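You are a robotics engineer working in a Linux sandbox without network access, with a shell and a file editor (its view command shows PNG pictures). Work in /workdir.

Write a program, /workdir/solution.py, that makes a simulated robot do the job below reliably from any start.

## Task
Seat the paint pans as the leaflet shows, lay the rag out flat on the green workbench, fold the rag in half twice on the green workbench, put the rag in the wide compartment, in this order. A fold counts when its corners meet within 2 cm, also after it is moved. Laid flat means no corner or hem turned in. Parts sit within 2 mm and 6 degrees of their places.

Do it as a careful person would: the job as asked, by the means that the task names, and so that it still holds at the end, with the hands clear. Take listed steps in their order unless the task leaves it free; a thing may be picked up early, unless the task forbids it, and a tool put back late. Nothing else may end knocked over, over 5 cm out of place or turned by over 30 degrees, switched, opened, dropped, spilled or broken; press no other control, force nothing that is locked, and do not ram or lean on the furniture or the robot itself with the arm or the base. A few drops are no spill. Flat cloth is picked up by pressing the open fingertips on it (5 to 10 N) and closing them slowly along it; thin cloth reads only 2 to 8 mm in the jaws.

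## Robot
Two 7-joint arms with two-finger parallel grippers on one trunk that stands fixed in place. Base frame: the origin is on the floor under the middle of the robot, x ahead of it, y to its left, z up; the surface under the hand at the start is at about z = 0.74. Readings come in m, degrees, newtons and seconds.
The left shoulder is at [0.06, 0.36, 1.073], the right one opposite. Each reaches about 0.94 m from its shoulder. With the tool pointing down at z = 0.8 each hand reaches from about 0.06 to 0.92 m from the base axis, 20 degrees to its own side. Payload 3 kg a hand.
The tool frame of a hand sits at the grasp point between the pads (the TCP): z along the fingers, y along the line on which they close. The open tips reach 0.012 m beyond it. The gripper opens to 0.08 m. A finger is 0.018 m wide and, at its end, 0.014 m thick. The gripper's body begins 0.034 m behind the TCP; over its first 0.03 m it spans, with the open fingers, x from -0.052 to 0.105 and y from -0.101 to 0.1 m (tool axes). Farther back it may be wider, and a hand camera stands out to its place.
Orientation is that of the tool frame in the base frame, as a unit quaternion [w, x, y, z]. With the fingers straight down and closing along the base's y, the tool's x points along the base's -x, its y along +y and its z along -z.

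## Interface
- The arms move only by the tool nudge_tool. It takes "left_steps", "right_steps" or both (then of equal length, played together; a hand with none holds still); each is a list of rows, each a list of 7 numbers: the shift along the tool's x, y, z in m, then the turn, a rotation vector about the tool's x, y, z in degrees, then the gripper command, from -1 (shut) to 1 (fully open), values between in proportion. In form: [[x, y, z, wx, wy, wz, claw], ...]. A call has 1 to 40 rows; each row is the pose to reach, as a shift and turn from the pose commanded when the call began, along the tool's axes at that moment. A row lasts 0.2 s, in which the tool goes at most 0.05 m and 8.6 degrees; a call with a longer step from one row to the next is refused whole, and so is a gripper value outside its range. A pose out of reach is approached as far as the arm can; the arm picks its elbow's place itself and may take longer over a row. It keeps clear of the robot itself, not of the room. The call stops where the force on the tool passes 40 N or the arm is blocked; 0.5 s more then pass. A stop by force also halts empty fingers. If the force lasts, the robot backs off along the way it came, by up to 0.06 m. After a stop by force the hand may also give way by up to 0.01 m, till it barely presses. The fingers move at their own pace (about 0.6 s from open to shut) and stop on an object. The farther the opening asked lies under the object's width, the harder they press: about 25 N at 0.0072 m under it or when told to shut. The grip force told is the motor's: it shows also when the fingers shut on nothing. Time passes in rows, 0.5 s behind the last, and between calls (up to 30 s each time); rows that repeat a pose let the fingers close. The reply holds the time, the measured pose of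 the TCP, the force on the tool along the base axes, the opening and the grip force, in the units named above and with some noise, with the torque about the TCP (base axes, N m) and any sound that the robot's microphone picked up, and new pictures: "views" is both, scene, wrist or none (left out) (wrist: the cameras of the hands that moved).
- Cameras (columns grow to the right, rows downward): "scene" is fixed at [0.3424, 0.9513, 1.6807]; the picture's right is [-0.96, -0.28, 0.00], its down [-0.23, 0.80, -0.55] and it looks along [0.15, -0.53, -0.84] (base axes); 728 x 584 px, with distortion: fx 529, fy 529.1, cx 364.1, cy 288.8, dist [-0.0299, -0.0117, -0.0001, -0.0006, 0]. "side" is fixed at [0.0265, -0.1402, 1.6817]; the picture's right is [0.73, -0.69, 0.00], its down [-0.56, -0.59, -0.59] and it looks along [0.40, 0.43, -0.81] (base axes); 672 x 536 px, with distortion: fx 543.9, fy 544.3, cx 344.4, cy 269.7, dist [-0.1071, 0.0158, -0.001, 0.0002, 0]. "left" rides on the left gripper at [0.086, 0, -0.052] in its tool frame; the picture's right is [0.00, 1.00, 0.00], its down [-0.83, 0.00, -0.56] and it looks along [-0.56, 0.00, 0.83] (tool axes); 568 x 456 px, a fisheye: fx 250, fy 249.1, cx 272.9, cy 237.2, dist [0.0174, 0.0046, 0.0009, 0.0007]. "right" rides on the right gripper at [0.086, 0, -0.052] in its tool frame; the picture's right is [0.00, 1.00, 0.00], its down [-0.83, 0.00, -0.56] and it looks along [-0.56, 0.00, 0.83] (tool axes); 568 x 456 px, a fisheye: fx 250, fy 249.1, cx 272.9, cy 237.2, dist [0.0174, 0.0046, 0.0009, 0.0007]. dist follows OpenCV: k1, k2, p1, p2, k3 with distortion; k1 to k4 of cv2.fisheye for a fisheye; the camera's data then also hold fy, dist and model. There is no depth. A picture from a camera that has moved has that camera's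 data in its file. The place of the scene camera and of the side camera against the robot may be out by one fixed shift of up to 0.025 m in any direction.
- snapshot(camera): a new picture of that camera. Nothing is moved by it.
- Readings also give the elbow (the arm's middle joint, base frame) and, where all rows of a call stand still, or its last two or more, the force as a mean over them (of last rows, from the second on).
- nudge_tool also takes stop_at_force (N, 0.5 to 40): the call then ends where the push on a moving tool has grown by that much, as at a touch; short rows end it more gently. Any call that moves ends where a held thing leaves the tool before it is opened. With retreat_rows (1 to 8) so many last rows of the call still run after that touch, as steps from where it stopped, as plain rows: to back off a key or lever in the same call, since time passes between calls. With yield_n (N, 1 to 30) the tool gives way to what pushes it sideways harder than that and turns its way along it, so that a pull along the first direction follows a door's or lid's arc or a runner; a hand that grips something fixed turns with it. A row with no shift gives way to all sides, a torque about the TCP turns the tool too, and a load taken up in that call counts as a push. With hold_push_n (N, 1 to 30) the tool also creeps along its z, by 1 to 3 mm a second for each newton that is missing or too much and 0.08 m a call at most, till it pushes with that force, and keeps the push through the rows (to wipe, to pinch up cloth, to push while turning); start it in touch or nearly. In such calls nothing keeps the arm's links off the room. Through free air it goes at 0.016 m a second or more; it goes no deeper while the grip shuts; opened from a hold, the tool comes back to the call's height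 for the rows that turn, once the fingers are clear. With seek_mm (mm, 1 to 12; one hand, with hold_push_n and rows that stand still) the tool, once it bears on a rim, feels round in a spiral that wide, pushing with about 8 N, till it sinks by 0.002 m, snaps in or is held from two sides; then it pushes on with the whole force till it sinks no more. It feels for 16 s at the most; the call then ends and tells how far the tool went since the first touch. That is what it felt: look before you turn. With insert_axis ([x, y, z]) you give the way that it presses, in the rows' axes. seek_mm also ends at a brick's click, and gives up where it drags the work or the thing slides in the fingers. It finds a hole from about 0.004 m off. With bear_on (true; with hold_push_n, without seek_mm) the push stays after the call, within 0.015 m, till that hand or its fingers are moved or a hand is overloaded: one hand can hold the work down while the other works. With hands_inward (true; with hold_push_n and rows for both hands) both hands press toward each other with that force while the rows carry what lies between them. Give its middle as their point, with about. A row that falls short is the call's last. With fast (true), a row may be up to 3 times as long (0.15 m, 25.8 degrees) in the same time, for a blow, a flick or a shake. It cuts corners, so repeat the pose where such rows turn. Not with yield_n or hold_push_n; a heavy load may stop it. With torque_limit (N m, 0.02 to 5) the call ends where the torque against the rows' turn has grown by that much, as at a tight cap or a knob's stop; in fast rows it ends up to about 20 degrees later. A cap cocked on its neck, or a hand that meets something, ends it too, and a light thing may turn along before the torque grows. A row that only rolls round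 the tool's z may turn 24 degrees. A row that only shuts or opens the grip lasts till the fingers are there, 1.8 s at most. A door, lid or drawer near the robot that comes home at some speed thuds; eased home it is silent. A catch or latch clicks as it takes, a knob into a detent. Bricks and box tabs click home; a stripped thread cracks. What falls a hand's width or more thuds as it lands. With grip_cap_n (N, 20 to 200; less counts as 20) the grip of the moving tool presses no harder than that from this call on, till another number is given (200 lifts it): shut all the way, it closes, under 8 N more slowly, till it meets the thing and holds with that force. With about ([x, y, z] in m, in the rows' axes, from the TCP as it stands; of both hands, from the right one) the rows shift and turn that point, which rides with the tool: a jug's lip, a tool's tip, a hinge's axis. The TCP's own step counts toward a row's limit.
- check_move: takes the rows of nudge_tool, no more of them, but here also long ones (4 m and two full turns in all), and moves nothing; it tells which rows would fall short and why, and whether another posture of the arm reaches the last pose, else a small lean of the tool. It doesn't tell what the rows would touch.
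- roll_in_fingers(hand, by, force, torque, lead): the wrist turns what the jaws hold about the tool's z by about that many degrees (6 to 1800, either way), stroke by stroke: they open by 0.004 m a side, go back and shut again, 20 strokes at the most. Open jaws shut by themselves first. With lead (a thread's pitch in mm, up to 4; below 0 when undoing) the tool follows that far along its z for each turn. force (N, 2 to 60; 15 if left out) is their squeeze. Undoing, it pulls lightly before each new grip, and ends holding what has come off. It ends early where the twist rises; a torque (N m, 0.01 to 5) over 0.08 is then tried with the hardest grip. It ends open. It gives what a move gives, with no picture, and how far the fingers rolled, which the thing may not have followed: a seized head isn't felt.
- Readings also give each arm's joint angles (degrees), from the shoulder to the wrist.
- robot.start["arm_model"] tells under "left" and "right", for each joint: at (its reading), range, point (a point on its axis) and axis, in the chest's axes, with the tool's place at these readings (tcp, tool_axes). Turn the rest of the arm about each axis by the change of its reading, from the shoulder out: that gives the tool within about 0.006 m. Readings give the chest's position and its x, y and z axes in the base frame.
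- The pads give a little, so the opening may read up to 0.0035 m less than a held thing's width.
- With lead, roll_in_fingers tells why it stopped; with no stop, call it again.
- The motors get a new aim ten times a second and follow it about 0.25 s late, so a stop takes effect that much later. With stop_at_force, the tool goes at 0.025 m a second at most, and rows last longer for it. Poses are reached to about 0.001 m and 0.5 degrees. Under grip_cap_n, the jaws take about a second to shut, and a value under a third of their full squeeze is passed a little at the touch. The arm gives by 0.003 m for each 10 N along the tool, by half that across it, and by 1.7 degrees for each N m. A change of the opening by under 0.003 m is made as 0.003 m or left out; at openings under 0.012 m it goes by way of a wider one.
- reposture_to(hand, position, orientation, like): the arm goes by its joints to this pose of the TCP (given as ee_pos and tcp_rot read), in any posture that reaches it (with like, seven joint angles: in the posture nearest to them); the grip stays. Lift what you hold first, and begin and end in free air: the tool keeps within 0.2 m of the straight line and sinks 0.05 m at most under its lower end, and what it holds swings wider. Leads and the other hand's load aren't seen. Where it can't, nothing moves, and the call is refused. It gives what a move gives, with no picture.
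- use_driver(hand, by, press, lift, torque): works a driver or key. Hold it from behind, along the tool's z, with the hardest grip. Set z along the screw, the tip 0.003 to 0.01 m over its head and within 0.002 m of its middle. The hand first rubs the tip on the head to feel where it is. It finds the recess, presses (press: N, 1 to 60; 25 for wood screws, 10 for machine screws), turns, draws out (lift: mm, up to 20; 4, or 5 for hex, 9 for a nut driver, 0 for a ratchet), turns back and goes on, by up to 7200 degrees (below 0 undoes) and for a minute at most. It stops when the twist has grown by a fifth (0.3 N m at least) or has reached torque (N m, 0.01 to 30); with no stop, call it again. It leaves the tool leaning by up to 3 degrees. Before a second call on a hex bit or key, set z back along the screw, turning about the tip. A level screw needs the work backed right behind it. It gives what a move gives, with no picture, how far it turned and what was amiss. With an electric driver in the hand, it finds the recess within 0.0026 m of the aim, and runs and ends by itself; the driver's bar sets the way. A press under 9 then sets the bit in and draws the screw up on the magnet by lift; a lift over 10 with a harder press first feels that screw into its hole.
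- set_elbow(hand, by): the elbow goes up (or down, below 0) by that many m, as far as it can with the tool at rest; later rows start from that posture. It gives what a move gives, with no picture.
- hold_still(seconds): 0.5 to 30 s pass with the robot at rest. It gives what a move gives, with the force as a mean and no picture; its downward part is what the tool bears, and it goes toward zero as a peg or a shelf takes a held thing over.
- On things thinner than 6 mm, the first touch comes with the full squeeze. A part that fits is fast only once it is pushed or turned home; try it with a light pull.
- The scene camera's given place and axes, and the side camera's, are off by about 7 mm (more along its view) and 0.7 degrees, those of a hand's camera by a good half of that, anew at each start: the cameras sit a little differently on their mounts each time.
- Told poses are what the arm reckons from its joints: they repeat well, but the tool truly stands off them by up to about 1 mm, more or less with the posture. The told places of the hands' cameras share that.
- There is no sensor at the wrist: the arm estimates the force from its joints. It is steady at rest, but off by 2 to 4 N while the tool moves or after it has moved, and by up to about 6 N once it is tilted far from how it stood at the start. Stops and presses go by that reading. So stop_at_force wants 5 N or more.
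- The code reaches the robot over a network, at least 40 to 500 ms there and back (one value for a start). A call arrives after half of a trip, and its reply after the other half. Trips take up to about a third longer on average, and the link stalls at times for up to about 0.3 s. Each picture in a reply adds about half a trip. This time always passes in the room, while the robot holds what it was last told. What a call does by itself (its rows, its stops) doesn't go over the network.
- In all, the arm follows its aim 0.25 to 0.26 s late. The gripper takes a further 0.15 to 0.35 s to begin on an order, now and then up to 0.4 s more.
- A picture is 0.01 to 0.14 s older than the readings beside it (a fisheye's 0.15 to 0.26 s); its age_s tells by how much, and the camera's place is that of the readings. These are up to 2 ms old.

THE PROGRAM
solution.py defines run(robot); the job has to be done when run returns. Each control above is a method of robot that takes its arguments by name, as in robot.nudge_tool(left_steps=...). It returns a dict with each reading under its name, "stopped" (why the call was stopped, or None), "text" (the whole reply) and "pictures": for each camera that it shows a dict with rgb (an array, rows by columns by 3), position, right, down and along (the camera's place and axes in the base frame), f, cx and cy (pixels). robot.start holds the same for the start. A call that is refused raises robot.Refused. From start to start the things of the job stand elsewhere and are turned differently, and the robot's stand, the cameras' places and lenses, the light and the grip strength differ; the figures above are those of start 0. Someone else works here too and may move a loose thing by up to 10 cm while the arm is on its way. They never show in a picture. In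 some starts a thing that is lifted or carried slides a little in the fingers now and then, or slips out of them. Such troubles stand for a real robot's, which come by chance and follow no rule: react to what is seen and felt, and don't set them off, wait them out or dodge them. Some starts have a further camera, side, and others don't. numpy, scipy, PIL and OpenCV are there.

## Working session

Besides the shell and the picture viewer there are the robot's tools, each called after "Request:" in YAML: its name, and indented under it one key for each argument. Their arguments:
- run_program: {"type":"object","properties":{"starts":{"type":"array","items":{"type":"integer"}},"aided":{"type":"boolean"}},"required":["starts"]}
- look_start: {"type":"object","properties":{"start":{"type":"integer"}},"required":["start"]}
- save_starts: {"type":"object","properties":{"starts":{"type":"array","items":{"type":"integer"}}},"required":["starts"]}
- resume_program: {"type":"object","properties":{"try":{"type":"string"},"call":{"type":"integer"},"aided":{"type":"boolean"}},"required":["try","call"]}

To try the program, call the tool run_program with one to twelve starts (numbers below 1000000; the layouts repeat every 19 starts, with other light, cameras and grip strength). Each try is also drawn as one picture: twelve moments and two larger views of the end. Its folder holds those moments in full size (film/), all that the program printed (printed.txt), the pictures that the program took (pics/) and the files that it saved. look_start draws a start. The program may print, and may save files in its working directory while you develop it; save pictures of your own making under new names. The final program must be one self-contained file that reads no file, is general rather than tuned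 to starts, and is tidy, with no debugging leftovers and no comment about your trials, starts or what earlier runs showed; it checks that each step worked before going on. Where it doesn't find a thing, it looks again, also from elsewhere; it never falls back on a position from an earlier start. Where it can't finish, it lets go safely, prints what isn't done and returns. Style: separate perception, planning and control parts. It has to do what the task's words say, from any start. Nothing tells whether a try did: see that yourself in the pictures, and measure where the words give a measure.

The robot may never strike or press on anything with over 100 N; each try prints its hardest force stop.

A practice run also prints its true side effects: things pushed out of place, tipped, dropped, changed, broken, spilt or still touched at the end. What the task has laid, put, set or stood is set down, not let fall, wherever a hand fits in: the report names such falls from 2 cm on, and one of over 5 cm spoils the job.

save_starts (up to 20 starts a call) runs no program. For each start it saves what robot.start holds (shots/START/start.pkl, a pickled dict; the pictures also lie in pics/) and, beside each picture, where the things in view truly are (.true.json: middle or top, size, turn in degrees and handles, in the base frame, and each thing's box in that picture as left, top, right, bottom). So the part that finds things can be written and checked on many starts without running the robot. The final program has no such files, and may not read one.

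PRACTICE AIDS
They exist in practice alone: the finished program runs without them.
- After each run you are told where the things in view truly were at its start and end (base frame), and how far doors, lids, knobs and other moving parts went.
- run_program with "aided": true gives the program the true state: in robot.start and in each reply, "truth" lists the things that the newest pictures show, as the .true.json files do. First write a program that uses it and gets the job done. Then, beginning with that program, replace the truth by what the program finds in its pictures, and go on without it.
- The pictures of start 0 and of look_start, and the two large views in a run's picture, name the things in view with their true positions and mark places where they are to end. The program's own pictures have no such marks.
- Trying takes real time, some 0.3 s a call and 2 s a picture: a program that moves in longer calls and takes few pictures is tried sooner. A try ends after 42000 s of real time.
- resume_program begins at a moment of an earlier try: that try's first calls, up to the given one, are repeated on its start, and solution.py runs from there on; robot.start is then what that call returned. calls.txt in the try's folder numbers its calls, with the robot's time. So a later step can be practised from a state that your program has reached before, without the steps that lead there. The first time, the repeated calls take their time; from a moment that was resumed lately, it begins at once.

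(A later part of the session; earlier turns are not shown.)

```bash
cd /workdir; cat src/a_head.py src/b_geometry.py src/h_plan_rag.py src/i_plan_fold.py
```

```text
"""Seats the paint pans, then lays out, folds and stows the rag.

Parts: geometry, perception, planning, control, and the job that ties them together.
Lengths are in metres, angles in degrees, and places in the base frame unless said otherwise.
"""
from dataclasses import dataclass, replace
from itertools import permutations, product

import cv2
import numpy as np
from scipy import ndimage
from scipy.optimize import least_squares, linear_sum_assignment
from scipy.spatial.transform import Rotation

# The robot.
BENCH_GUESS = 0.74
MAX_OPENING = 0.08
TIP_REACH = 0.012
WRIST_LENGTH = 0.207
FINGER_WIDTH = 0.018
FINGER_PROFILE = ((0.0, 0.014), (0.015, 0.014), (0.031, 0.026), (0.046, 0.026))  # height, thickness
BODY_SPANS = (((-0.052, 0.035), (-0.101, 0.101)), ((0.035, 0.105), (-0.045, 0.045)))  # x, y
CAMERA_PLACE = np.array([0.086, 0.0, -0.052])
CAMERA_AXIS = np.array([-0.563, 0.0, 0.826])

# A pan, in a frame on the middle of its top face with x along its length.
PAN_SIZE = np.array([0.046, 0.028, 0.014])
PAINT_HALF = np.array([0.02125, 0.0123])

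# The paint set, in the frame of the tray: on its top face, amid the swatches, x toward the leaflet.
# Each well lies behind the swatch of its colour; they are listed in the leaflet's order.
SWATCH_HALF = np.array([0.0061, 0.0128])
SWATCHES = np.array([[x, 0.034 * k, 0.0] for x in (0.051, -0.051) for k in range(-2, 3)])
WELLS = SWATCHES + [0.0348, 0.0001, 0.0]
WELL_HALF = np.array([0.0236, 0.0146])
TRAY_LOW, TRAY_HIGH = np.array([-0.084, -0.089]), np.array([0.144, 0.089])
BENCH_LEVEL, BOARD_LEVEL, FLOOR_LEVEL, RIM_LEVEL = -0.0205, -0.0115, -0.0055, 0.0125
COMPARTMENT_MIDDLE = np.array([0.030, 0.2105, FLOOR_LEVEL])
COMPARTMENT_HALF = np.array([0.113, 0.112])
BOARD = (np.array([-0.227, -0.1325, BENCH_LEVEL]), np.array([0.163, 0.3675, BOARD_LEVEL]))
BOX = (np.array([-0.0925, -0.0975, BOARD_LEVEL]), np.array([0.1525, 0.3325, RIM_LEVEL]))
LEAFLET = (np.array([0.205, -0.128, BENCH_LEVEL]), np.array([0.45, 0.36, 0.2]))
RAIL_WIDTH, RAIL_LEVEL, WALL = 0.012, 0.0005, 0.009

# The rag.
RAG_SIDE = 0.315
LAYS = 24


class Unfinished(Exception):
    """A step could not be done."""


# ======================================================================================
# Geometry
# ======================================================================================

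UP = np.array([0.0, 0.0, 1.0])


def length(vector):
    return float(np.linalg.norm(vector))


def unit(vector):
    return np.asarray(vector, float) / (length(vector) + 1e-12)


def heading(vector):
    return float(np.degrees(np.arctan2(vector[1], vector[0])))


def toward(angle):
    return np.array([np.cos(np.radians(angle)), np.sin(np.radians(angle))])


def square_to(vector):
    return np.array([-vector[1], vector[0]])


def crossing(first, second):
    """Where two lines meet, each given by a point and a direction."""
    steps = np.linalg.lstsq(np.transpose([first[1], -second[1]]), second[0] - first[0], rcond=None)[0]
    return first[0] + steps[0] * first[1]


def at_height(point, z):
    return np.array([point[0], point[1], z])


def wrapped(angle, middle=0.0, period=360.0):
    """The angle, changed by whole periods, that lies nearest to middle."""
    return (angle - middle + period / 2) % period - period / 2 + middle


def turned(rotation_vector):
    return Rotation.from_rotvec(rotation_vector, degrees=True).as_matrix()


@dataclass(frozen=True)
class Frame:
    """A place and three axes, which are the columns of a matrix."""
    origin: np.ndarray
    axes: np.ndarray

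    @staticmethod
    def level(origin, yaw):
        return Frame(np.asarray(origin, float), turned(UP * yaw))

    @property
    def yaw(self):
        return heading(self.axes[:, 0])

    @property
    def tilt(self):
        return float(np.degrees(np.arccos(min(1.0, abs(self.axes[2, 2])))))

    def to_base(self, points):
        return self.origin + np.asarray(points) @ self.axes.T

    def to_local(self, points):
        return (np.asarray(points) - self.origin) @ self.axes

    def moved(self, shift, turn=(0.0, 0.0, 0.0)):
        """This frame shifted and turned along its own axes."""
        return Frame(self.to_base(shift), self.axes @ turned(turn))

    def carrying(self, other):
        return Frame(self.to_base(other.origin), self.axes @ other.axes)

    def inverse(self):
        return Frame(-self.origin @ self.axes, self.axes.T)


@dataclass(frozen=True)
class Pose:
    """A pose of a hand. At yaw 0 it closes along y and its camera looks along x.

    The yaw is not wrapped, so it also tells which way round the wrist has turned. The lean is
    a level vector: the direction in which the top of the hand leans, and by how many degrees.
    An opening of None leaves the fingers as they are.
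    """
    position: np.ndarray
    yaw: float
    lean: tuple = (0.0, 0.0)
    opening: float = None

    @staticmethod
    def of(frame, near_yaw, opening=None):
        back = -frame.axes[:, 2]
        lean = unit(back[:2]) * frame.tilt
        upright = turned([lean[1], -lean[0], 0.0]) @ frame.axes
        return Pose(frame.origin, wrapped(heading(-upright[:, 0]), near_yaw), lean, opening)

    @property
    def frame(self):
        upright = turned(UP * self.yaw) @ np.diag([-1.0, 1.0, -1.0])
        return Frame(np.asarray(self.position, float), turned([-self.lean[1], self.lean[0], 0.0]) @ upright)

    def shifted(self, shift):
        return replace(self, position=self.position + np.asarray(shift))

    def backed(self, distance):
        return self.shifted(-distance * self.frame.axes[:, 2])

    def at(self, z):
        return replace(self, position=at_height(self.position, z))

    def opened(self, opening):
        return replace(self, opening=opening)

    def blend(self, other, share):
        def mix(a, b):
            return np.asarray(a) + (np.asarray(b) - np.asarray(a)) * share
        return Pose(mix(self.position, other.position), float(mix(self.yaw, other.yaw)),
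                    mix(self.lean, other.lean), other.opening)


# ======================================================================================
# Planning: the rag
# ======================================================================================

# Ways of laying hanging cloth down. Each station: advance, height of the TCP over the bench, lean.
# They set out shallowly, so that the lower end is drawn along and does not tuck under.
HEM_LAY = ((-0.235, 0.32, 27), (-0.225, 0.295, 27), (-0.125, 0.26, 18), (-0.025, 0.16, 9), (0.105, 0.05, 0), (0.115, 0.02, 0))
LONG_LAY = ((-0.235, 0.385, 29), (-0.225, 0.36, 29), (-0.105, 0.265, 18), (-0.015, 0.17, 9), (0.105, 0.05, 0), (0.115, 0.02, 0))
SETBACK = 0.022


def overhead(point, height, yaw=0.0):
    """The pose whose camera looks straight down on a point, with the fingers out of the way."""
    pose = Pose(np.zeros(3), yaw, 16 * toward(yaw), MAX_OPENING)
    return pose.shifted(point + UP * height - pose.frame.to_base(CAMERA_PLACE))


def within_reach(hand, shoulder, pose, period=360.0):
    """The pose with its yaw in the wrist's range, or None if the arm can't take it."""
    offset = (pose.position - shoulder)[:2]
    easiest = heading(offset) + (-45 if hand == "left" else 45)
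    yaw = wrapped(pose.yaw, easiest, period)
    return replace(pose, yaw=yaw) if abs(yaw - easiest) < 148 and 0.365 < length(offset) < 0.8 else None


def hands_apart(poses):
    """The gap between the bodies of the two grippers."""
    left, right = poses.values()
    return min(float(Block(a.frame, (-0.052, -0.101, -0.1), (0.105, 0.101, -0.034)).distance(
        b.frame.to_base(hand_points(MAX_OPENING))).min()) for a, b in ((left, right), (right, left)))


@dataclass(frozen=True)
class Hold:
    """Both hands facing each other across a middle. At angle 0 the left one is on the +y side.

    The splay leans them apart; the lean tips both along the direction of the angle.
    """
    middle: np.ndarray
    angle: float
    half: float
    splay: float = 0.0
    lean: float = 0.0

    @staticmethod
    def of(poses):
        left, right = poses["left"], poses["right"]
        line = (left.position - right.position)[:2]
        return Hold((left.position + right.position) / 2, wrapped(heading(line) - 90), length(line) / 2, float(left.lean @ unit(line)))

    def poses(self, opening=None):
        forward = toward(self.angle)
        across = square_to(forward)
        return {hand: Pose(self.middle + at_height(side * self.half * across, 0.0), self.angle - 90 * side,
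                           self.lean * forward + side * self.splay * across, opening)
                for hand, side in (("left", 1), ("right", -1))}

    def at(self, z):
        return replace(self, middle=at_height(self.middle, z))

    def swung_to(self, other):
        """The holds on the way to another one, close enough to keep the hands' distance."""
        count = 1 + int(abs(other.angle - self.angle) / 12)
        return [replace(other, middle=self.middle + (other.middle - self.middle) * share,
                        angle=self.angle + (other.angle - self.angle) * share) for share in np.arange(1, count + 1) / count]

    def laying(self, stations, way, bench):
        """The holds that lay the cloth from here, forward if way is 1 and backward if it is -1."""
        return [replace(self, middle=at_height(self.middle[:2] + way * advance * toward(self.angle), bench + height),
                        lean=way * lean) for advance, height, lean in stations]


def paths_of(holds, opening=None):
    return {hand: [hold.poses(opening)[hand] for hold in holds] for hand in ("left", "right")}


@dataclass(frozen=True)
class Pinch:
    """Where one hand or both take the rag, and on which side of them its free edge lies."""
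    poses: dict
    outward: np.ndarray
    score: float
    is_hem: bool = False


def hem_pose(corner, other, z):
    """The pose that takes a corner closing across the side that leads toward the other one."""
    along = max(corner.sides, key=lambda side: side @ (other.point - corner.point))
    inward = square_to(along) * np.sign(square_to(along) @ corner.inward)
    setback = max(SETBACK, 0.005 + 0.048 / np.tan(np.radians(np.clip(corner.angle, 45, 89))))
    return Pose(at_height(corner.point + setback * along + 0.029 * inward, z), heading(along), opening=0.043), inward


def end_pose(cloth, corner, along, z):
    """The pose nearest to a jutting end that has both fingers on the cloth, closing across a line."""
    across = square_to(along)
    pads = np.array([a * along + b * across for a in (-0.012, 0.0, 0.012) for b in (-0.028, -0.018, 0.018, 0.028)])
    steps = sorted(product(np.arange(0.022, 0.09, 0.003), np.arange(-0.045, 0.046, 0.003)), key=length)
    spots = corner.point + np.array(steps) @ np.array([along, across])
    on_cloth = cloth.grid.read(cloth.mask, spots[:, None] + pads).min(1) > 0.5
    return Pose(at_height(spots[on_cloth.argmax()], z), heading(along), opening=0.046) if on_cloth.any() else None


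def paired(left, right, shoulders):
    """The two poses fitted to the arms, leaning apart if they must, or None."""
    line = unit(left.position - right.position)[:2]
    for splay in (0.0, 12.0):
        poses = {hand: within_reach(hand, shoulders[hand], replace(pose, lean=side * splay * line))
                 for hand, pose, side in (("left", left, 1), ("right", right, -1))}
        if None not in poses.values() and hands_apart(poses) > 0.015:
            return poses
    return None


def hem_pinch(left, right, shoulders, z):
    """The way to take two corners as the ends of one hem, or None."""
    span, angle = length(left.point - right.point), wrapped(heading(left.point - right.point) - 90)
    if not 0.17 < span < RAG_SIDE + 0.03 or abs(angle) > 100:
        return None
    (left_pose, left_in), (right_pose, right_in) = hem_pose(left, right, z), hem_pose(right, left, z)
    poses = paired(left_pose, right_pose, shoulders)
    if poses is None:
        return None
    askew = np.array([wrapped(left_pose.yaw - angle + 90), wrapped(right_pose.yaw - angle - 90)])
    fit = np.exp(-(askew @ askew) / 55 ** 2 - (max(0.0, RAG_SIDE - 0.012 - span) / 0.11) ** 2 - (angle / 300) ** 2)
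    fit *= 1.0 if left_in @ right_in > 0 else 0.3
    return Pinch(poses, -unit(left_in + right_in), float(fit * np.sqrt((left.trust + 0.06) * (right.trust + 0.06))), True)


def stretch_pinch(cloth, left, right, shoulders, z):
    """The way to take any two ends of the rag and stretch it between them, or None."""
    line, span = unit(left.point - right.point), length(left.point - right.point)
    angle = wrapped(heading(line) - 90)
    if span < 0.14 or abs(angle) > 100 or left.inward @ line > -0.2 or right.inward @ line < 0.2:
        return None
    ends = end_pose(cloth, left, unit(left.inward - 2 * line), z), end_pose(cloth, right, unit(right.inward + 2 * line), z)
    poses = None if None in ends else paired(*ends, shoulders)
    if poses is None:
        return None
    aside = (cloth.outline - left.point) @ square_to(line)
    outward = square_to(line) * (1 if aside.max() < -aside.min() else -1)
    is_long_fold = span > RAG_SIDE + 0.03 and min(aside.max(), -aside.min()) < 0.06
    worth = min(span, RAG_SIDE) / RAG_SIDE * ((left.trust + 0.15) * (right.trust + 0.15)) ** 0.25
    return Pinch(poses, outward, float(0.25 * worth * np.exp(-(angle / 200) ** 2) * (0.3 if is_long_fold else 1.0)))


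def lone_pinches(cloth, corner, shoulders, z):
    """Ways for one hand to take an end of the rag."""
    pose = end_pose(cloth, corner, corner.inward, z)
    for hand, shoulder in shoulders.items():
        reached = pose and within_reach(hand, shoulder, pose, period=180)
        if reached:
            yield Pinch({hand: reached}, -corner.inward, 0.01 * (1 + corner.trust))


def plan_opening(cloth, shoulders, obstacles, z, last_outward, missed):
    """The pinch most likely to open the rag further: by a hem if one shows, else by two ends.

    Of like hems the one is preferred that hung free the last time, since that lands clean.
    Places where the fingers have just missed the cloth are shunned.
    """
    def merit(pinch):
        value = pinch.score * (1 - 0.15 * (pinch.outward @ last_outward))
        for hand, pose in pinch.poses.items():
            reach = length((pose.position - shoulders[hand])[:2])
            value *= np.exp(-(max(0.0, reach - 0.75, 0.41 - reach) / 0.06) ** 2)
            value *= 0.5 ** sum(length(pose.position - place) < 0.02 for place in missed)
        return value

    def has_room(pinch):
        return all(cloth.area.holds(pose.position, 0.03) and clearance(pose, obstacles) > 0.005 for pose in pinch.poses.values())

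    corners = cloth.corners()
    pinches = [pinch for corner in corners for pinch in lone_pinches(cloth, corner, shoulders, z)]
    for left, right in permutations(corners, 2):
        pinches += [hem_pinch(left, right, shoulders, z), stretch_pinch(cloth, left, right, shoulders, z)]
    return max(filter(has_room, filter(None, pinches)), key=merit, default=None)


def is_square(cloth):
    """Whether the rag has its whole size and straight sides, so that no hem is turned in."""
    quad = cloth.quad()
    sides = np.roll(quad, 1, axis=0) - quad
    bow = cloth.gaps(np.concatenate([quad + share * sides for share in np.linspace(0.1, 0.9, 40)])).max()
    return (np.linalg.norm(sides, axis=1).min() > RAG_SIDE - 0.016 and cloth.size > 0.97 * RAG_SIDE ** 2
            and np.ptp(np.linalg.norm(quad[:2] - quad[2:], axis=1)) < 0.015 and bow < 0.012)


def turned_corners(cloth):
    """The places of the corners that the outline falls short of."""
    quad = cloth.quad()
    return quad[cloth.gaps(quad) > 0.009]


def is_flat(cloth):
    return is_square(cloth) and not len(turned_corners(cloth))


# ======================================================================================
# Planning: folding and stowing the rag
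# ======================================================================================

@dataclass(frozen=True)
class Fold:
    """A fold made by pinching both ends of its line, letting the halves hang and laying them down.

    The stations of the lay count from the middle of where the folded rag is to lie.
    """
    layers: int
    angle: float
    way: int
    opening: float
    push: float
    splay: float
    stations: tuple

    @property
    def sides(self):
        """The lengths of the folded rag along the fold and across it."""
        return RAG_SIDE / self.layers, RAG_SIDE / 2


FOLDS = (Fold(1, -60.0, 1, 0.05, 7, 0.0, ((-0.15, 0.18, 0), (-0.13, 0.16, 0), (-0.05, 0.125, 0), (0.02, 0.06, 10), (0.07, 0.03, 20))),
         Fold(2, 0.0, 1, 0.07, 8, 12.0, ((-0.15, 0.18, 0), (-0.13, 0.15, 0), (-0.05, 0.115, 0), (0.02, 0.06, 10), (0.07, 0.035, 18))))
RELEASE = ((0.005, 0.0, 0.02), (0.015, 0.002, 0.03), (0.02, 0.005, 0.03), (0.05, 0.03, 0.03))  # advance, rise, opening
STOW_LAY = ((-0.09, 0.16, 0), (-0.08, 0.125, 0), (-0.055, 0.095, 0), (-0.02, 0.055, 0), (-0.003, 0.028, 0))
LAYER = 0.002
LIFT_OPENING, LIFT_INSIDE = 0.07, 0.047


def side_middles(cloth):
    quad = cloth.quad()
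    return (quad + np.roll(quad, 1, axis=0)) / 2


def plan_fold(cloth, fold, z):
    """The hold on the two ends of the line along which the rag is halved."""
    middles = side_middles(cloth)
    holds = [Hold(at_height((a + b) / 2, z), wrapped(heading(a - b) - 90, 0.0, 180), length(a - b) / 2 - SETBACK, fold.splay)
             for a, b in (middles[::2], middles[1::2])]
    return min(holds, key=lambda hold: hold.half if fold.layers > 1 else abs(hold.angle))


def plan_lift(cloth, forward, shoulder, z):
    """The pose that takes the folded rag by the middle of the fold that faces forward, and the way that fold faces."""
    middles = side_middles(cloth)
    k = int(np.argmax(middles @ forward))
    outward = unit(middles[k] - middles[k - 2])
    pose = Pose(at_height(middles[k] - LIFT_INSIDE * outward, z), heading(outward) - 90, opening=LIFT_OPENING)
    return within_reach("left", shoulder, pose, period=180), outward
```

```bash
cd /workdir; cat src/k_arms.py src/n_rag.py
```

```text
# ======================================================================================
# Control: the arms
# ======================================================================================

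class Arms:
    """Moves the hands through poses and keeps the latest readings."""

    ROW_SHIFT, ROW_TURN, CALL_ROWS, CALL_TURN = 0.045, 8.0, 40, 150.0

    def __init__(self, robot):
        self.robot = robot
        self.reading = robot.start
        self.yaws = {"left": 0.0, "right": 0.0}
        self.openings = {hand: min(self.width(hand), MAX_OPENING) for hand in self.yaws}
        self.mounts = {hand: Mount() for hand in self.yaws}
        chest = Frame(np.array(robot.start["chest position"]), np.array(robot.start["chest axes"]).T)
        self.shoulders = {hand: chest.to_base(robot.start["arm_model"][hand]["point"][0]) for hand in self.yaws}

    def pose(self, hand):
        w, x, y, z = self.reading[hand + "_tcp_rot"]
        frame = Frame(np.array(self.reading[hand + "_ee_pos"], float), Rotation.from_quat([x, y, z, w]).as_matrix())
        return Pose.of(frame, self.yaws[hand])

    def width(self, hand):
        return self.reading[hand + "_gripper_width"]

    def look(self, hand):
        return View(self.robot.snapshot(camera=hand)["pictures"][hand], self.mounts[hand])

    def is_at(self, hand, pose, distance=0.006, angle=3.0):
        now = self.pose(hand)
        return length(now.position - pose.position) < distance and self._angle(now, pose) < angle

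    def go(self, hand, *path, **options):
        return self.follow({hand: path}, **options)

    def follow(self, paths, step=ROW_SHIFT, rest=0, **options):
        """Takes each hand along its poses, all in step, then rests for so many rows.

        Gives False if the robot stopped on the way or fell short of it.
        """
        hands = list(paths)
        stations = list(zip(*paths.values()))
        stations += stations[-1:] * rest
        while stations:
            starts = [self.pose(hand) for hand in hands]
            rows = self._rows(starts, stations, step)
            turns = [max(map(self._angle, starts, row)) for row in rows[:self.CALL_ROWS]]
            count = next((k for k, turn in enumerate(turns) if turn > self.CALL_TURN), len(turns))
            steps = {hand + "_steps": [self._encode(hand, start, row[k]) for row in rows[:count]]
                     for k, (hand, start) in enumerate(zip(hands, starts))}
            self.reading = self.robot.nudge_tool(**steps, **options)
            for hand, start, end in zip(hands, starts, rows[count - 1]):
                self.yaws[hand] = (start.yaw + end.yaw) / 2
                self.yaws[hand] = self.pose(hand).yaw
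            short = any(length(self.pose(hand).position - end.position) > 0.03 for hand, end in zip(hands, rows[count - 1]))
            if self.reading["stopped"] or short:
                return False
            stations = rows[count:]
        return True

    def grip(self, hands, opening, rows=2, **options):
        """Sets the opening while the hands stand still."""
        return self.follow({hand: [self.pose(hand).opened(opening)] * rows for hand in hands}, **options)

    def slide(self, hand, position, **options):
        """Shifts a hand without turning it, which is the most exact way to move it."""
        return self.go(hand, replace(self.pose(hand), position=position), **options)

    def is_wound(self, hand):
        """Whether the shoulder or the forearm has twisted far round."""
        joints = self.reading[hand + "_joint angles"]
        return abs(joints[2]) > 85 or abs(joints[4]) > 110

    def unwind(self, hand, pose):
        """Goes by the joints to a pose in free air, with the elbow up and the arm untwisted."""
        now = self.pose(hand)
        self.go(hand, now.shifted(at_height(0.3 * (pose.position - now.position), 0.0)).at(pose.position[2]))
        mirror = 1 if hand == "left" else -1
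        azimuth = heading(pose.position - self.shoulders[hand])
        x, y, z, w = map(float, Rotation.from_matrix(pose.frame.axes).as_quat())
        like = [-mirror * azimuth, 5.0, 0.0, 140.0, 0.0, 35.0, float(mirror * (pose.yaw - azimuth))]
        try:
            self.reading = self.robot.reposture_to(hand=hand, position=[*map(float, pose.position)],
                                                   orientation=[w, x, y, z], like=like)
        except self.robot.Refused:
            return
        self.yaws[hand] = pose.yaw

    def _rows(self, starts, stations, step):
        rows = []
        for ends in stations:
            count = max(max(length(b.position - a.position) / step, self._sweep(a, b) / self.ROW_TURN)
                        for a, b in zip(starts, ends))
            count = max(1, int(np.ceil(count - 1e-6)))
            rows += [[a.blend(b, k / count) for a, b in zip(starts, ends)] for k in range(1, count + 1)]
            starts = ends
        return rows

    def _encode(self, hand, start, pose):
        if pose.opening is not None:
            self.openings[hand] = float(np.clip(pose.opening, 0.0, MAX_OPENING))
        change = start.frame.inverse().carrying(pose.frame)
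        turn = Rotation.from_matrix(change.axes).as_rotvec(degrees=True)
        return [*map(float, change.origin), *map(float, turn), 2 * self.openings[hand] / MAX_OPENING - 1]

    @staticmethod
    def _sweep(a, b):
        """No less than the angle through which a hand turns on its way between two poses."""
        leaning = np.radians(max(length(a.lean), length(b.lean)))
        bend, twist = length(np.subtract(b.lean, a.lean)), abs(b.yaw - a.yaw)
        return float(np.sqrt(bend ** 2 + twist ** 2 + bend * twist * leaning))

    @staticmethod
    def _angle(a, b):
        return float(np.degrees(Rotation.from_matrix(a.frame.axes.T @ b.frame.axes).magnitude()))


# ======================================================================================
# Control: the rag
# ======================================================================================

class RagWork:
    """Opens the rag out on the bench, folds it twice and lays it in the wide compartment."""

    TOUCH_HEIGHT = 0.019
    SAFE_HEIGHT = 0.15
    LEAST_HOLD = 0.0008

    def __init__(self, arms, board):
        self.arms, self.board = arms, board
        self.obstacles = [Block(board, *pair) for pair in (BOARD, BOX, LEAFLET)]
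        self.bench = None
        self.home = None
        self.spot = None

    # Moving and looking.

    def travel(self, goals):
        """Takes empty hands to their poses by way of a height that clears the rag."""
        paths, safe = {}, self.board.origin[2] + BENCH_LEVEL + self.SAFE_HEIGHT
        for hand, goal in goals.items():
            if self.arms.is_wound(hand):
                self.arms.unwind(hand, self.aside(hand))
            now = self.arms.pose(hand)
            paths[hand] = [now.at(max(now.position[2], safe)), goal.at(max(goal.position[2], safe)), goal]
        self.arms.follow(paths, rest=2)
        return all(self.arms.is_at(hand, goal) for hand, goal in goals.items())

    def wide_holds(self, poses):
        """The holds that swing both hands, well apart and facing each other, from square on to over these poses."""
        near = Hold.of(poses)
        wide = replace(near, half=max(near.half, 0.125), splay=0.0).at(self.bench.z + self.SAFE_HEIGHT)
        square = replace(wide, angle=wide.angle - np.sign(wide.angle) * max(0.0, abs(wide.angle) - 20))
        return [square] + square.swung_to(wide)

    def approach(self, poses):
        """Brings one hand or both to just over their poses. Tells whether they got there."""
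        hovers = {hand: pose.shifted(UP * 0.07) for hand, pose in poses.items()}
        if len(poses) == 1:
            self.travel({hand: self.aside(hand) for hand in self.arms.shoulders if hand not in poses})
            return self.travel(hovers)
        holds = self.wide_holds(poses)
        if self.travel(holds[0].poses(poses["left"].opening)):
            self.arms.follow({hand: path + [hovers[hand]] for hand, path in paths_of(holds).items()}, rest=2)
        return all(self.arms.is_at(hand, hover) for hand, hover in hovers.items())

    def part_hands(self):
        """Swings hands that stand one behind the other back to their own sides."""
        poses = {hand: self.arms.pose(hand) for hand in self.arms.shoulders}
        if (poses["left"].position - poses["right"].position)[1] < 0.22:
            self.arms.follow(paths_of(self.wide_holds(poses)[::-1]))

    def aside(self, hand):
        """A pose in which a hand is out of the other's way and out of its pictures."""
        side = 1 if hand == "left" else -1
        return Pose(self.board.to_base([-0.1, BOARD[0][1] - 0.25 + 0.36 * side, 0.26]), -30.0 * side)

    def view_from(self, pose):
        right = self.aside("right")
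        self.travel({"left": pose} if self.arms.is_at("right", right, 0.03, 10) else {"left": pose, "right": right})
        return self.arms.look("left")

    def over(self, point, height=0.4):
        """The pose, within the left arm's reach, that best looks down on a point."""
        pose = overhead(point, height)
        offset = at_height(pose.position - self.arms.shoulders["left"], 0.0)
        return pose.shifted(-max(0.0, length(offset) - 0.69) * unit(offset))

    def locate_bench(self):
        """Finds the free part of the bench, and on it the home for the rag, in easy reach of both arms."""
        for x in (-0.08, 0.05, -0.15):
            view = self.view_from(self.over(self.board.to_base([x, BOARD[0][1] - 0.25, BENCH_LEVEL]), 0.42))
            self.bench = find_bench(view, self.board)
            if self.bench is not None:
                shoulder = self.bench.frame.to_local(self.arms.shoulders["left"])
                self.home = self.spot = self.bench.place(max(shoulder[0] + 0.525, self.bench.low[0] + 0.24), self.bench.low[1] + 0.21)
                return
        raise Unfinished("the free part of the workbench was not found")

    def look(self, layers=1, height=0.4):
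        """Sees the whole rag from straight above."""
        elsewhere = iter(([0.0, 0.04, 0.0], [-0.14, 0.04, 0.0], [0.14, 0.04, 0.0]) * 2)
        for _ in range(6):
            pose = self.over(self.spot, height)
            cloth = Cloth(self.view_from(pose), self.bench, layers * LAYER)
            if cloth.outline is None:
                self.spot, height = self.home + next(elsewhere), 0.44
                continue
            self.spot = at_height(cloth.middle, self.bench.z)
            if length(self.over(self.spot, height).position - pose.position) < (0.02 if cloth.cut_off else 0.06):
                return cloth
        raise Unfinished("the rag was not found on the workbench")

    # Handling.

    def holding(self):
        return [hand for hand, opening in self.arms.openings.items() if opening == 0 and self.arms.width(hand) > self.LEAST_HOLD]

    def pinch(self, poses, push=7, slowly=False):
        """Presses the open fingers on the cloth and shuts them. Tells whether all hands hold it."""
        arms = self.arms
        if not self.approach(poses):
            return False
        arms.follow({hand: [pose] for hand, pose in poses.items()}, step=0.025)
        arms.grip(poses, None, rows=7, hold_push_n=push)
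        if slowly:
            widths = np.arange(0.014, max(pose.opening for pose in poses.values()), 0.0048)[::-1]
            arms.follow({hand: [arms.pose(hand).opened(width) for width in widths] for hand in poses}, hold_push_n=push, grip_cap_n=60)
        arms.grip(poses, 0.0, hold_push_n=push, grip_cap_n=60)
        return set(self.holding()) == set(poses)

    def carry(self, paths, **options):
        """Follows the paths with the rag. Tells whether all hands still hold it."""
        self.arms.follow(paths, **options)
        return set(paths) <= set(self.holding())

    def rise(self, hands, height):
        return self.carry({hand: [self.arms.pose(hand).shifted(UP * height)] for hand in hands}, step=0.025)

    def spread(self, hands, forward, opening=0.05, onward=0.02):
        """Lets go on the bench so that the fingers smooth their pleat out toward the free edge."""
        arms = self.arms
        arms.grip(hands, None, rows=6, hold_push_n=5)
        strokes = [(width / 2, width) for width in np.linspace(0.012, opening, round(opening / 0.006))] + [(opening / 2 + onward, opening)]
        arms.follow({hand: [arms.pose(hand).shifted(at_height(forward * advance, 0.0)).opened(width)
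                            for advance, width in strokes] for hand in hands}, step=0.008, rest=2, hold_push_n=5)
        self.rise(hands, 0.08)

    def let_go(self):
        """Lowers what the hands still hold onto the bench, opens them and takes them clear."""
        arms, hands = self.arms, list(self.arms.shoulders)
        lowered = {hand: [arms.pose(hand).at(min(arms.pose(hand).position[2], self.bench.z + 0.05))] for hand in self.holding()}
        if lowered:
            arms.follow(lowered, step=0.02)
        arms.grip(hands, 0.05)
        self.rise(hands, 0.06)
        self.part_hands()

    # Opening the rag out.

    def lay_flat(self):
        outward, missed = np.zeros(2), []
        for _ in range(LAYS):
            cloth = self.look()
            if is_flat(cloth):
                return cloth
            pinch = plan_opening(cloth, self.arms.shoulders, self.obstacles, self.bench.z + self.TOUCH_HEIGHT, outward, missed)
            if pinch is None:
                raise Unfinished("the rag lies out of reach")
            if self.pinch(pinch.poses):
                outward = self.lay_by_both(pinch) if len(pinch.poses) == 2 else self.lay_by_one()
                missed = []
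            else:
                missed += [pose.position for hand, pose in pinch.poses.items() if hand not in self.holding()]
                self.let_go()
        raise Unfinished("the rag does not lie flat")

    def lay_by_one(self):
        """Draws the rag out along the bench with the one hand that holds it. Gives the way it was drawn."""
        arms, holding, forward = self.arms, self.holding(), toward(self.board.yaw)
        for hand in holding:
            other = "right" if hand == "left" else "left"
            self.rise([hand, other], max(0.0, self.bench.z + self.SAFE_HEIGHT - arms.pose(hand).position[2]))
            self.part_hands()
            self.travel({other: self.aside(other).opened(0.05)})
            yaw = wrapped(self.board.yaw + 90, arms.pose(hand).yaw, 180)
            path = [Pose(self.home + at_height(advance * forward, height), yaw, lean * forward) for advance, height, lean in LONG_LAY]
            raised = arms.pose(hand).blend(path[0], 0.3).at(path[0].position[2])
            if self.carry({hand: [raised, path[0]]}, step=0.03, rest=5) and self.carry({hand: path[1:]}, step=0.018):
                self.spread([hand], forward)
                self.spot = self.home
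                return forward
        self.let_go()
        return np.zeros(2)

    def lay_by_both(self, pinch):
        """Hangs the rag from both hands and draws it out, free edge first. Gives the way it was drawn."""
        stations = HEM_LAY if pinch.is_hem else LONG_LAY
        taken = Hold.of({hand: self.arms.pose(hand) for hand in pinch.poses})
        way = 1 if pinch.outward @ toward(taken.angle) > 0 else -1
        hanging = replace(taken, middle=self.home + UP * stations[0][1], angle=self.board.yaw)
        lifted = taken.at(self.bench.z + 0.27)
        if not (self.rise(pinch.poses, 0.05) and self.carry(paths_of([lifted] + lifted.swung_to(hanging)), step=0.03)):
            return self.lay_by_one()
        half = self.tauten(hanging, RAG_SIDE / 2 - SETBACK if pinch.is_hem else 0.16)
        holds = replace(hanging, half=half, splay=0.0 if half > 0.07 else taken.splay).laying(stations, way, self.bench.z)
        if len(self.holding()) < 2 or not self.carry(paths_of(holds[:1]), step=0.025, rest=5):
            return self.lay_by_one()
        if not self.carry(paths_of(holds[1:]), step=0.015):
            self.arms.follow(paths_of(holds[-1:]), step=0.015)
        self.spread(pinch.poses, way * toward(hanging.angle))
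        self.spot = self.home
        return way * toward(hanging.angle)

    def tauten(self, hold, most):
        """Draws the hands apart till the cloth between them is straight. Gives half of their distance."""
        if hold.half > most - 0.008:
            return hold.half
        if self.arms.follow(paths_of([replace(hold, half=most - 0.003)]), step=0.005, stop_at_force=6):
            return most - 0.003
        return length(self.arms.pose("left").position - self.arms.pose("right").position) / 2 - 0.003

    # Folding.

    def fold(self, cloth, fold):
        """Halves the rag. Gives the way in which the new fold faces, or None if the hands lost it."""
        taken = plan_fold(cloth, fold, self.bench.z + self.TOUCH_HEIGHT + (fold.layers - 1) * LAYER)
        if not self.pinch(taken.poses(fold.opening), fold.push):
            return None
        target = self.home + self.board.axes @ [-0.06, 0.02, 0.0]
        over = replace(taken, middle=target, angle=self.board.yaw + fold.angle)
        forward = fold.way * toward(over.angle)
        holds = over.laying(fold.stations, fold.way, self.bench.z)
        lifted = taken.at(holds[0].middle[2])
        if not (self.carry(paths_of([lifted]), step=0.015) and self.carry(paths_of(lifted.swung_to(holds[0])), step=0.02, rest=5)
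                and self.carry(paths_of(holds[1:]), step=0.015)):
            return None
        self.release(holds[-1].poses(), forward)
        self.part_hands()
        self.spot = target
        return forward

    def release(self, poses, forward):
        """Opens the fingers a little while drawing them off the fold, which then drops flat."""
        self.arms.follow({hand: [pose.shifted(at_height(advance * forward, rise)).opened(opening) for advance, rise, opening in RELEASE]
                          for hand, pose in poses.items()}, step=0.01)
        self.rise(poses, 0.07)

    def stow(self, cloth, forward, tray):
        pose, outward = plan_lift(cloth, forward, self.arms.shoulders["left"], self.bench.z + self.TOUCH_HEIGHT + 3 * LAYER)
        if not self.pinch({"left": pose}, 9):
            return False
        floor = tray.moved(COMPARTMENT_MIDDLE)
        way = wrapped(floor.yaw, heading(outward), 90)
        path = [Pose(floor.origin + at_height(advance * toward(way), height), pose.yaw + way - heading(outward), lean * toward(way))
                for advance, height, lean in STOW_LAY]
        if not (self.carry({"left": [pose.at(path[0].position[2]).opened(None)]}, step=0.015) and self.carry({"left": path[:1]}, step=0.025, rest=5)
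                and self.carry({"left": path[1:]}, step=0.012)):
            return False
        self.spread(["left"], toward(way), LIFT_OPENING + 0.004, 0.0)
        return True
```

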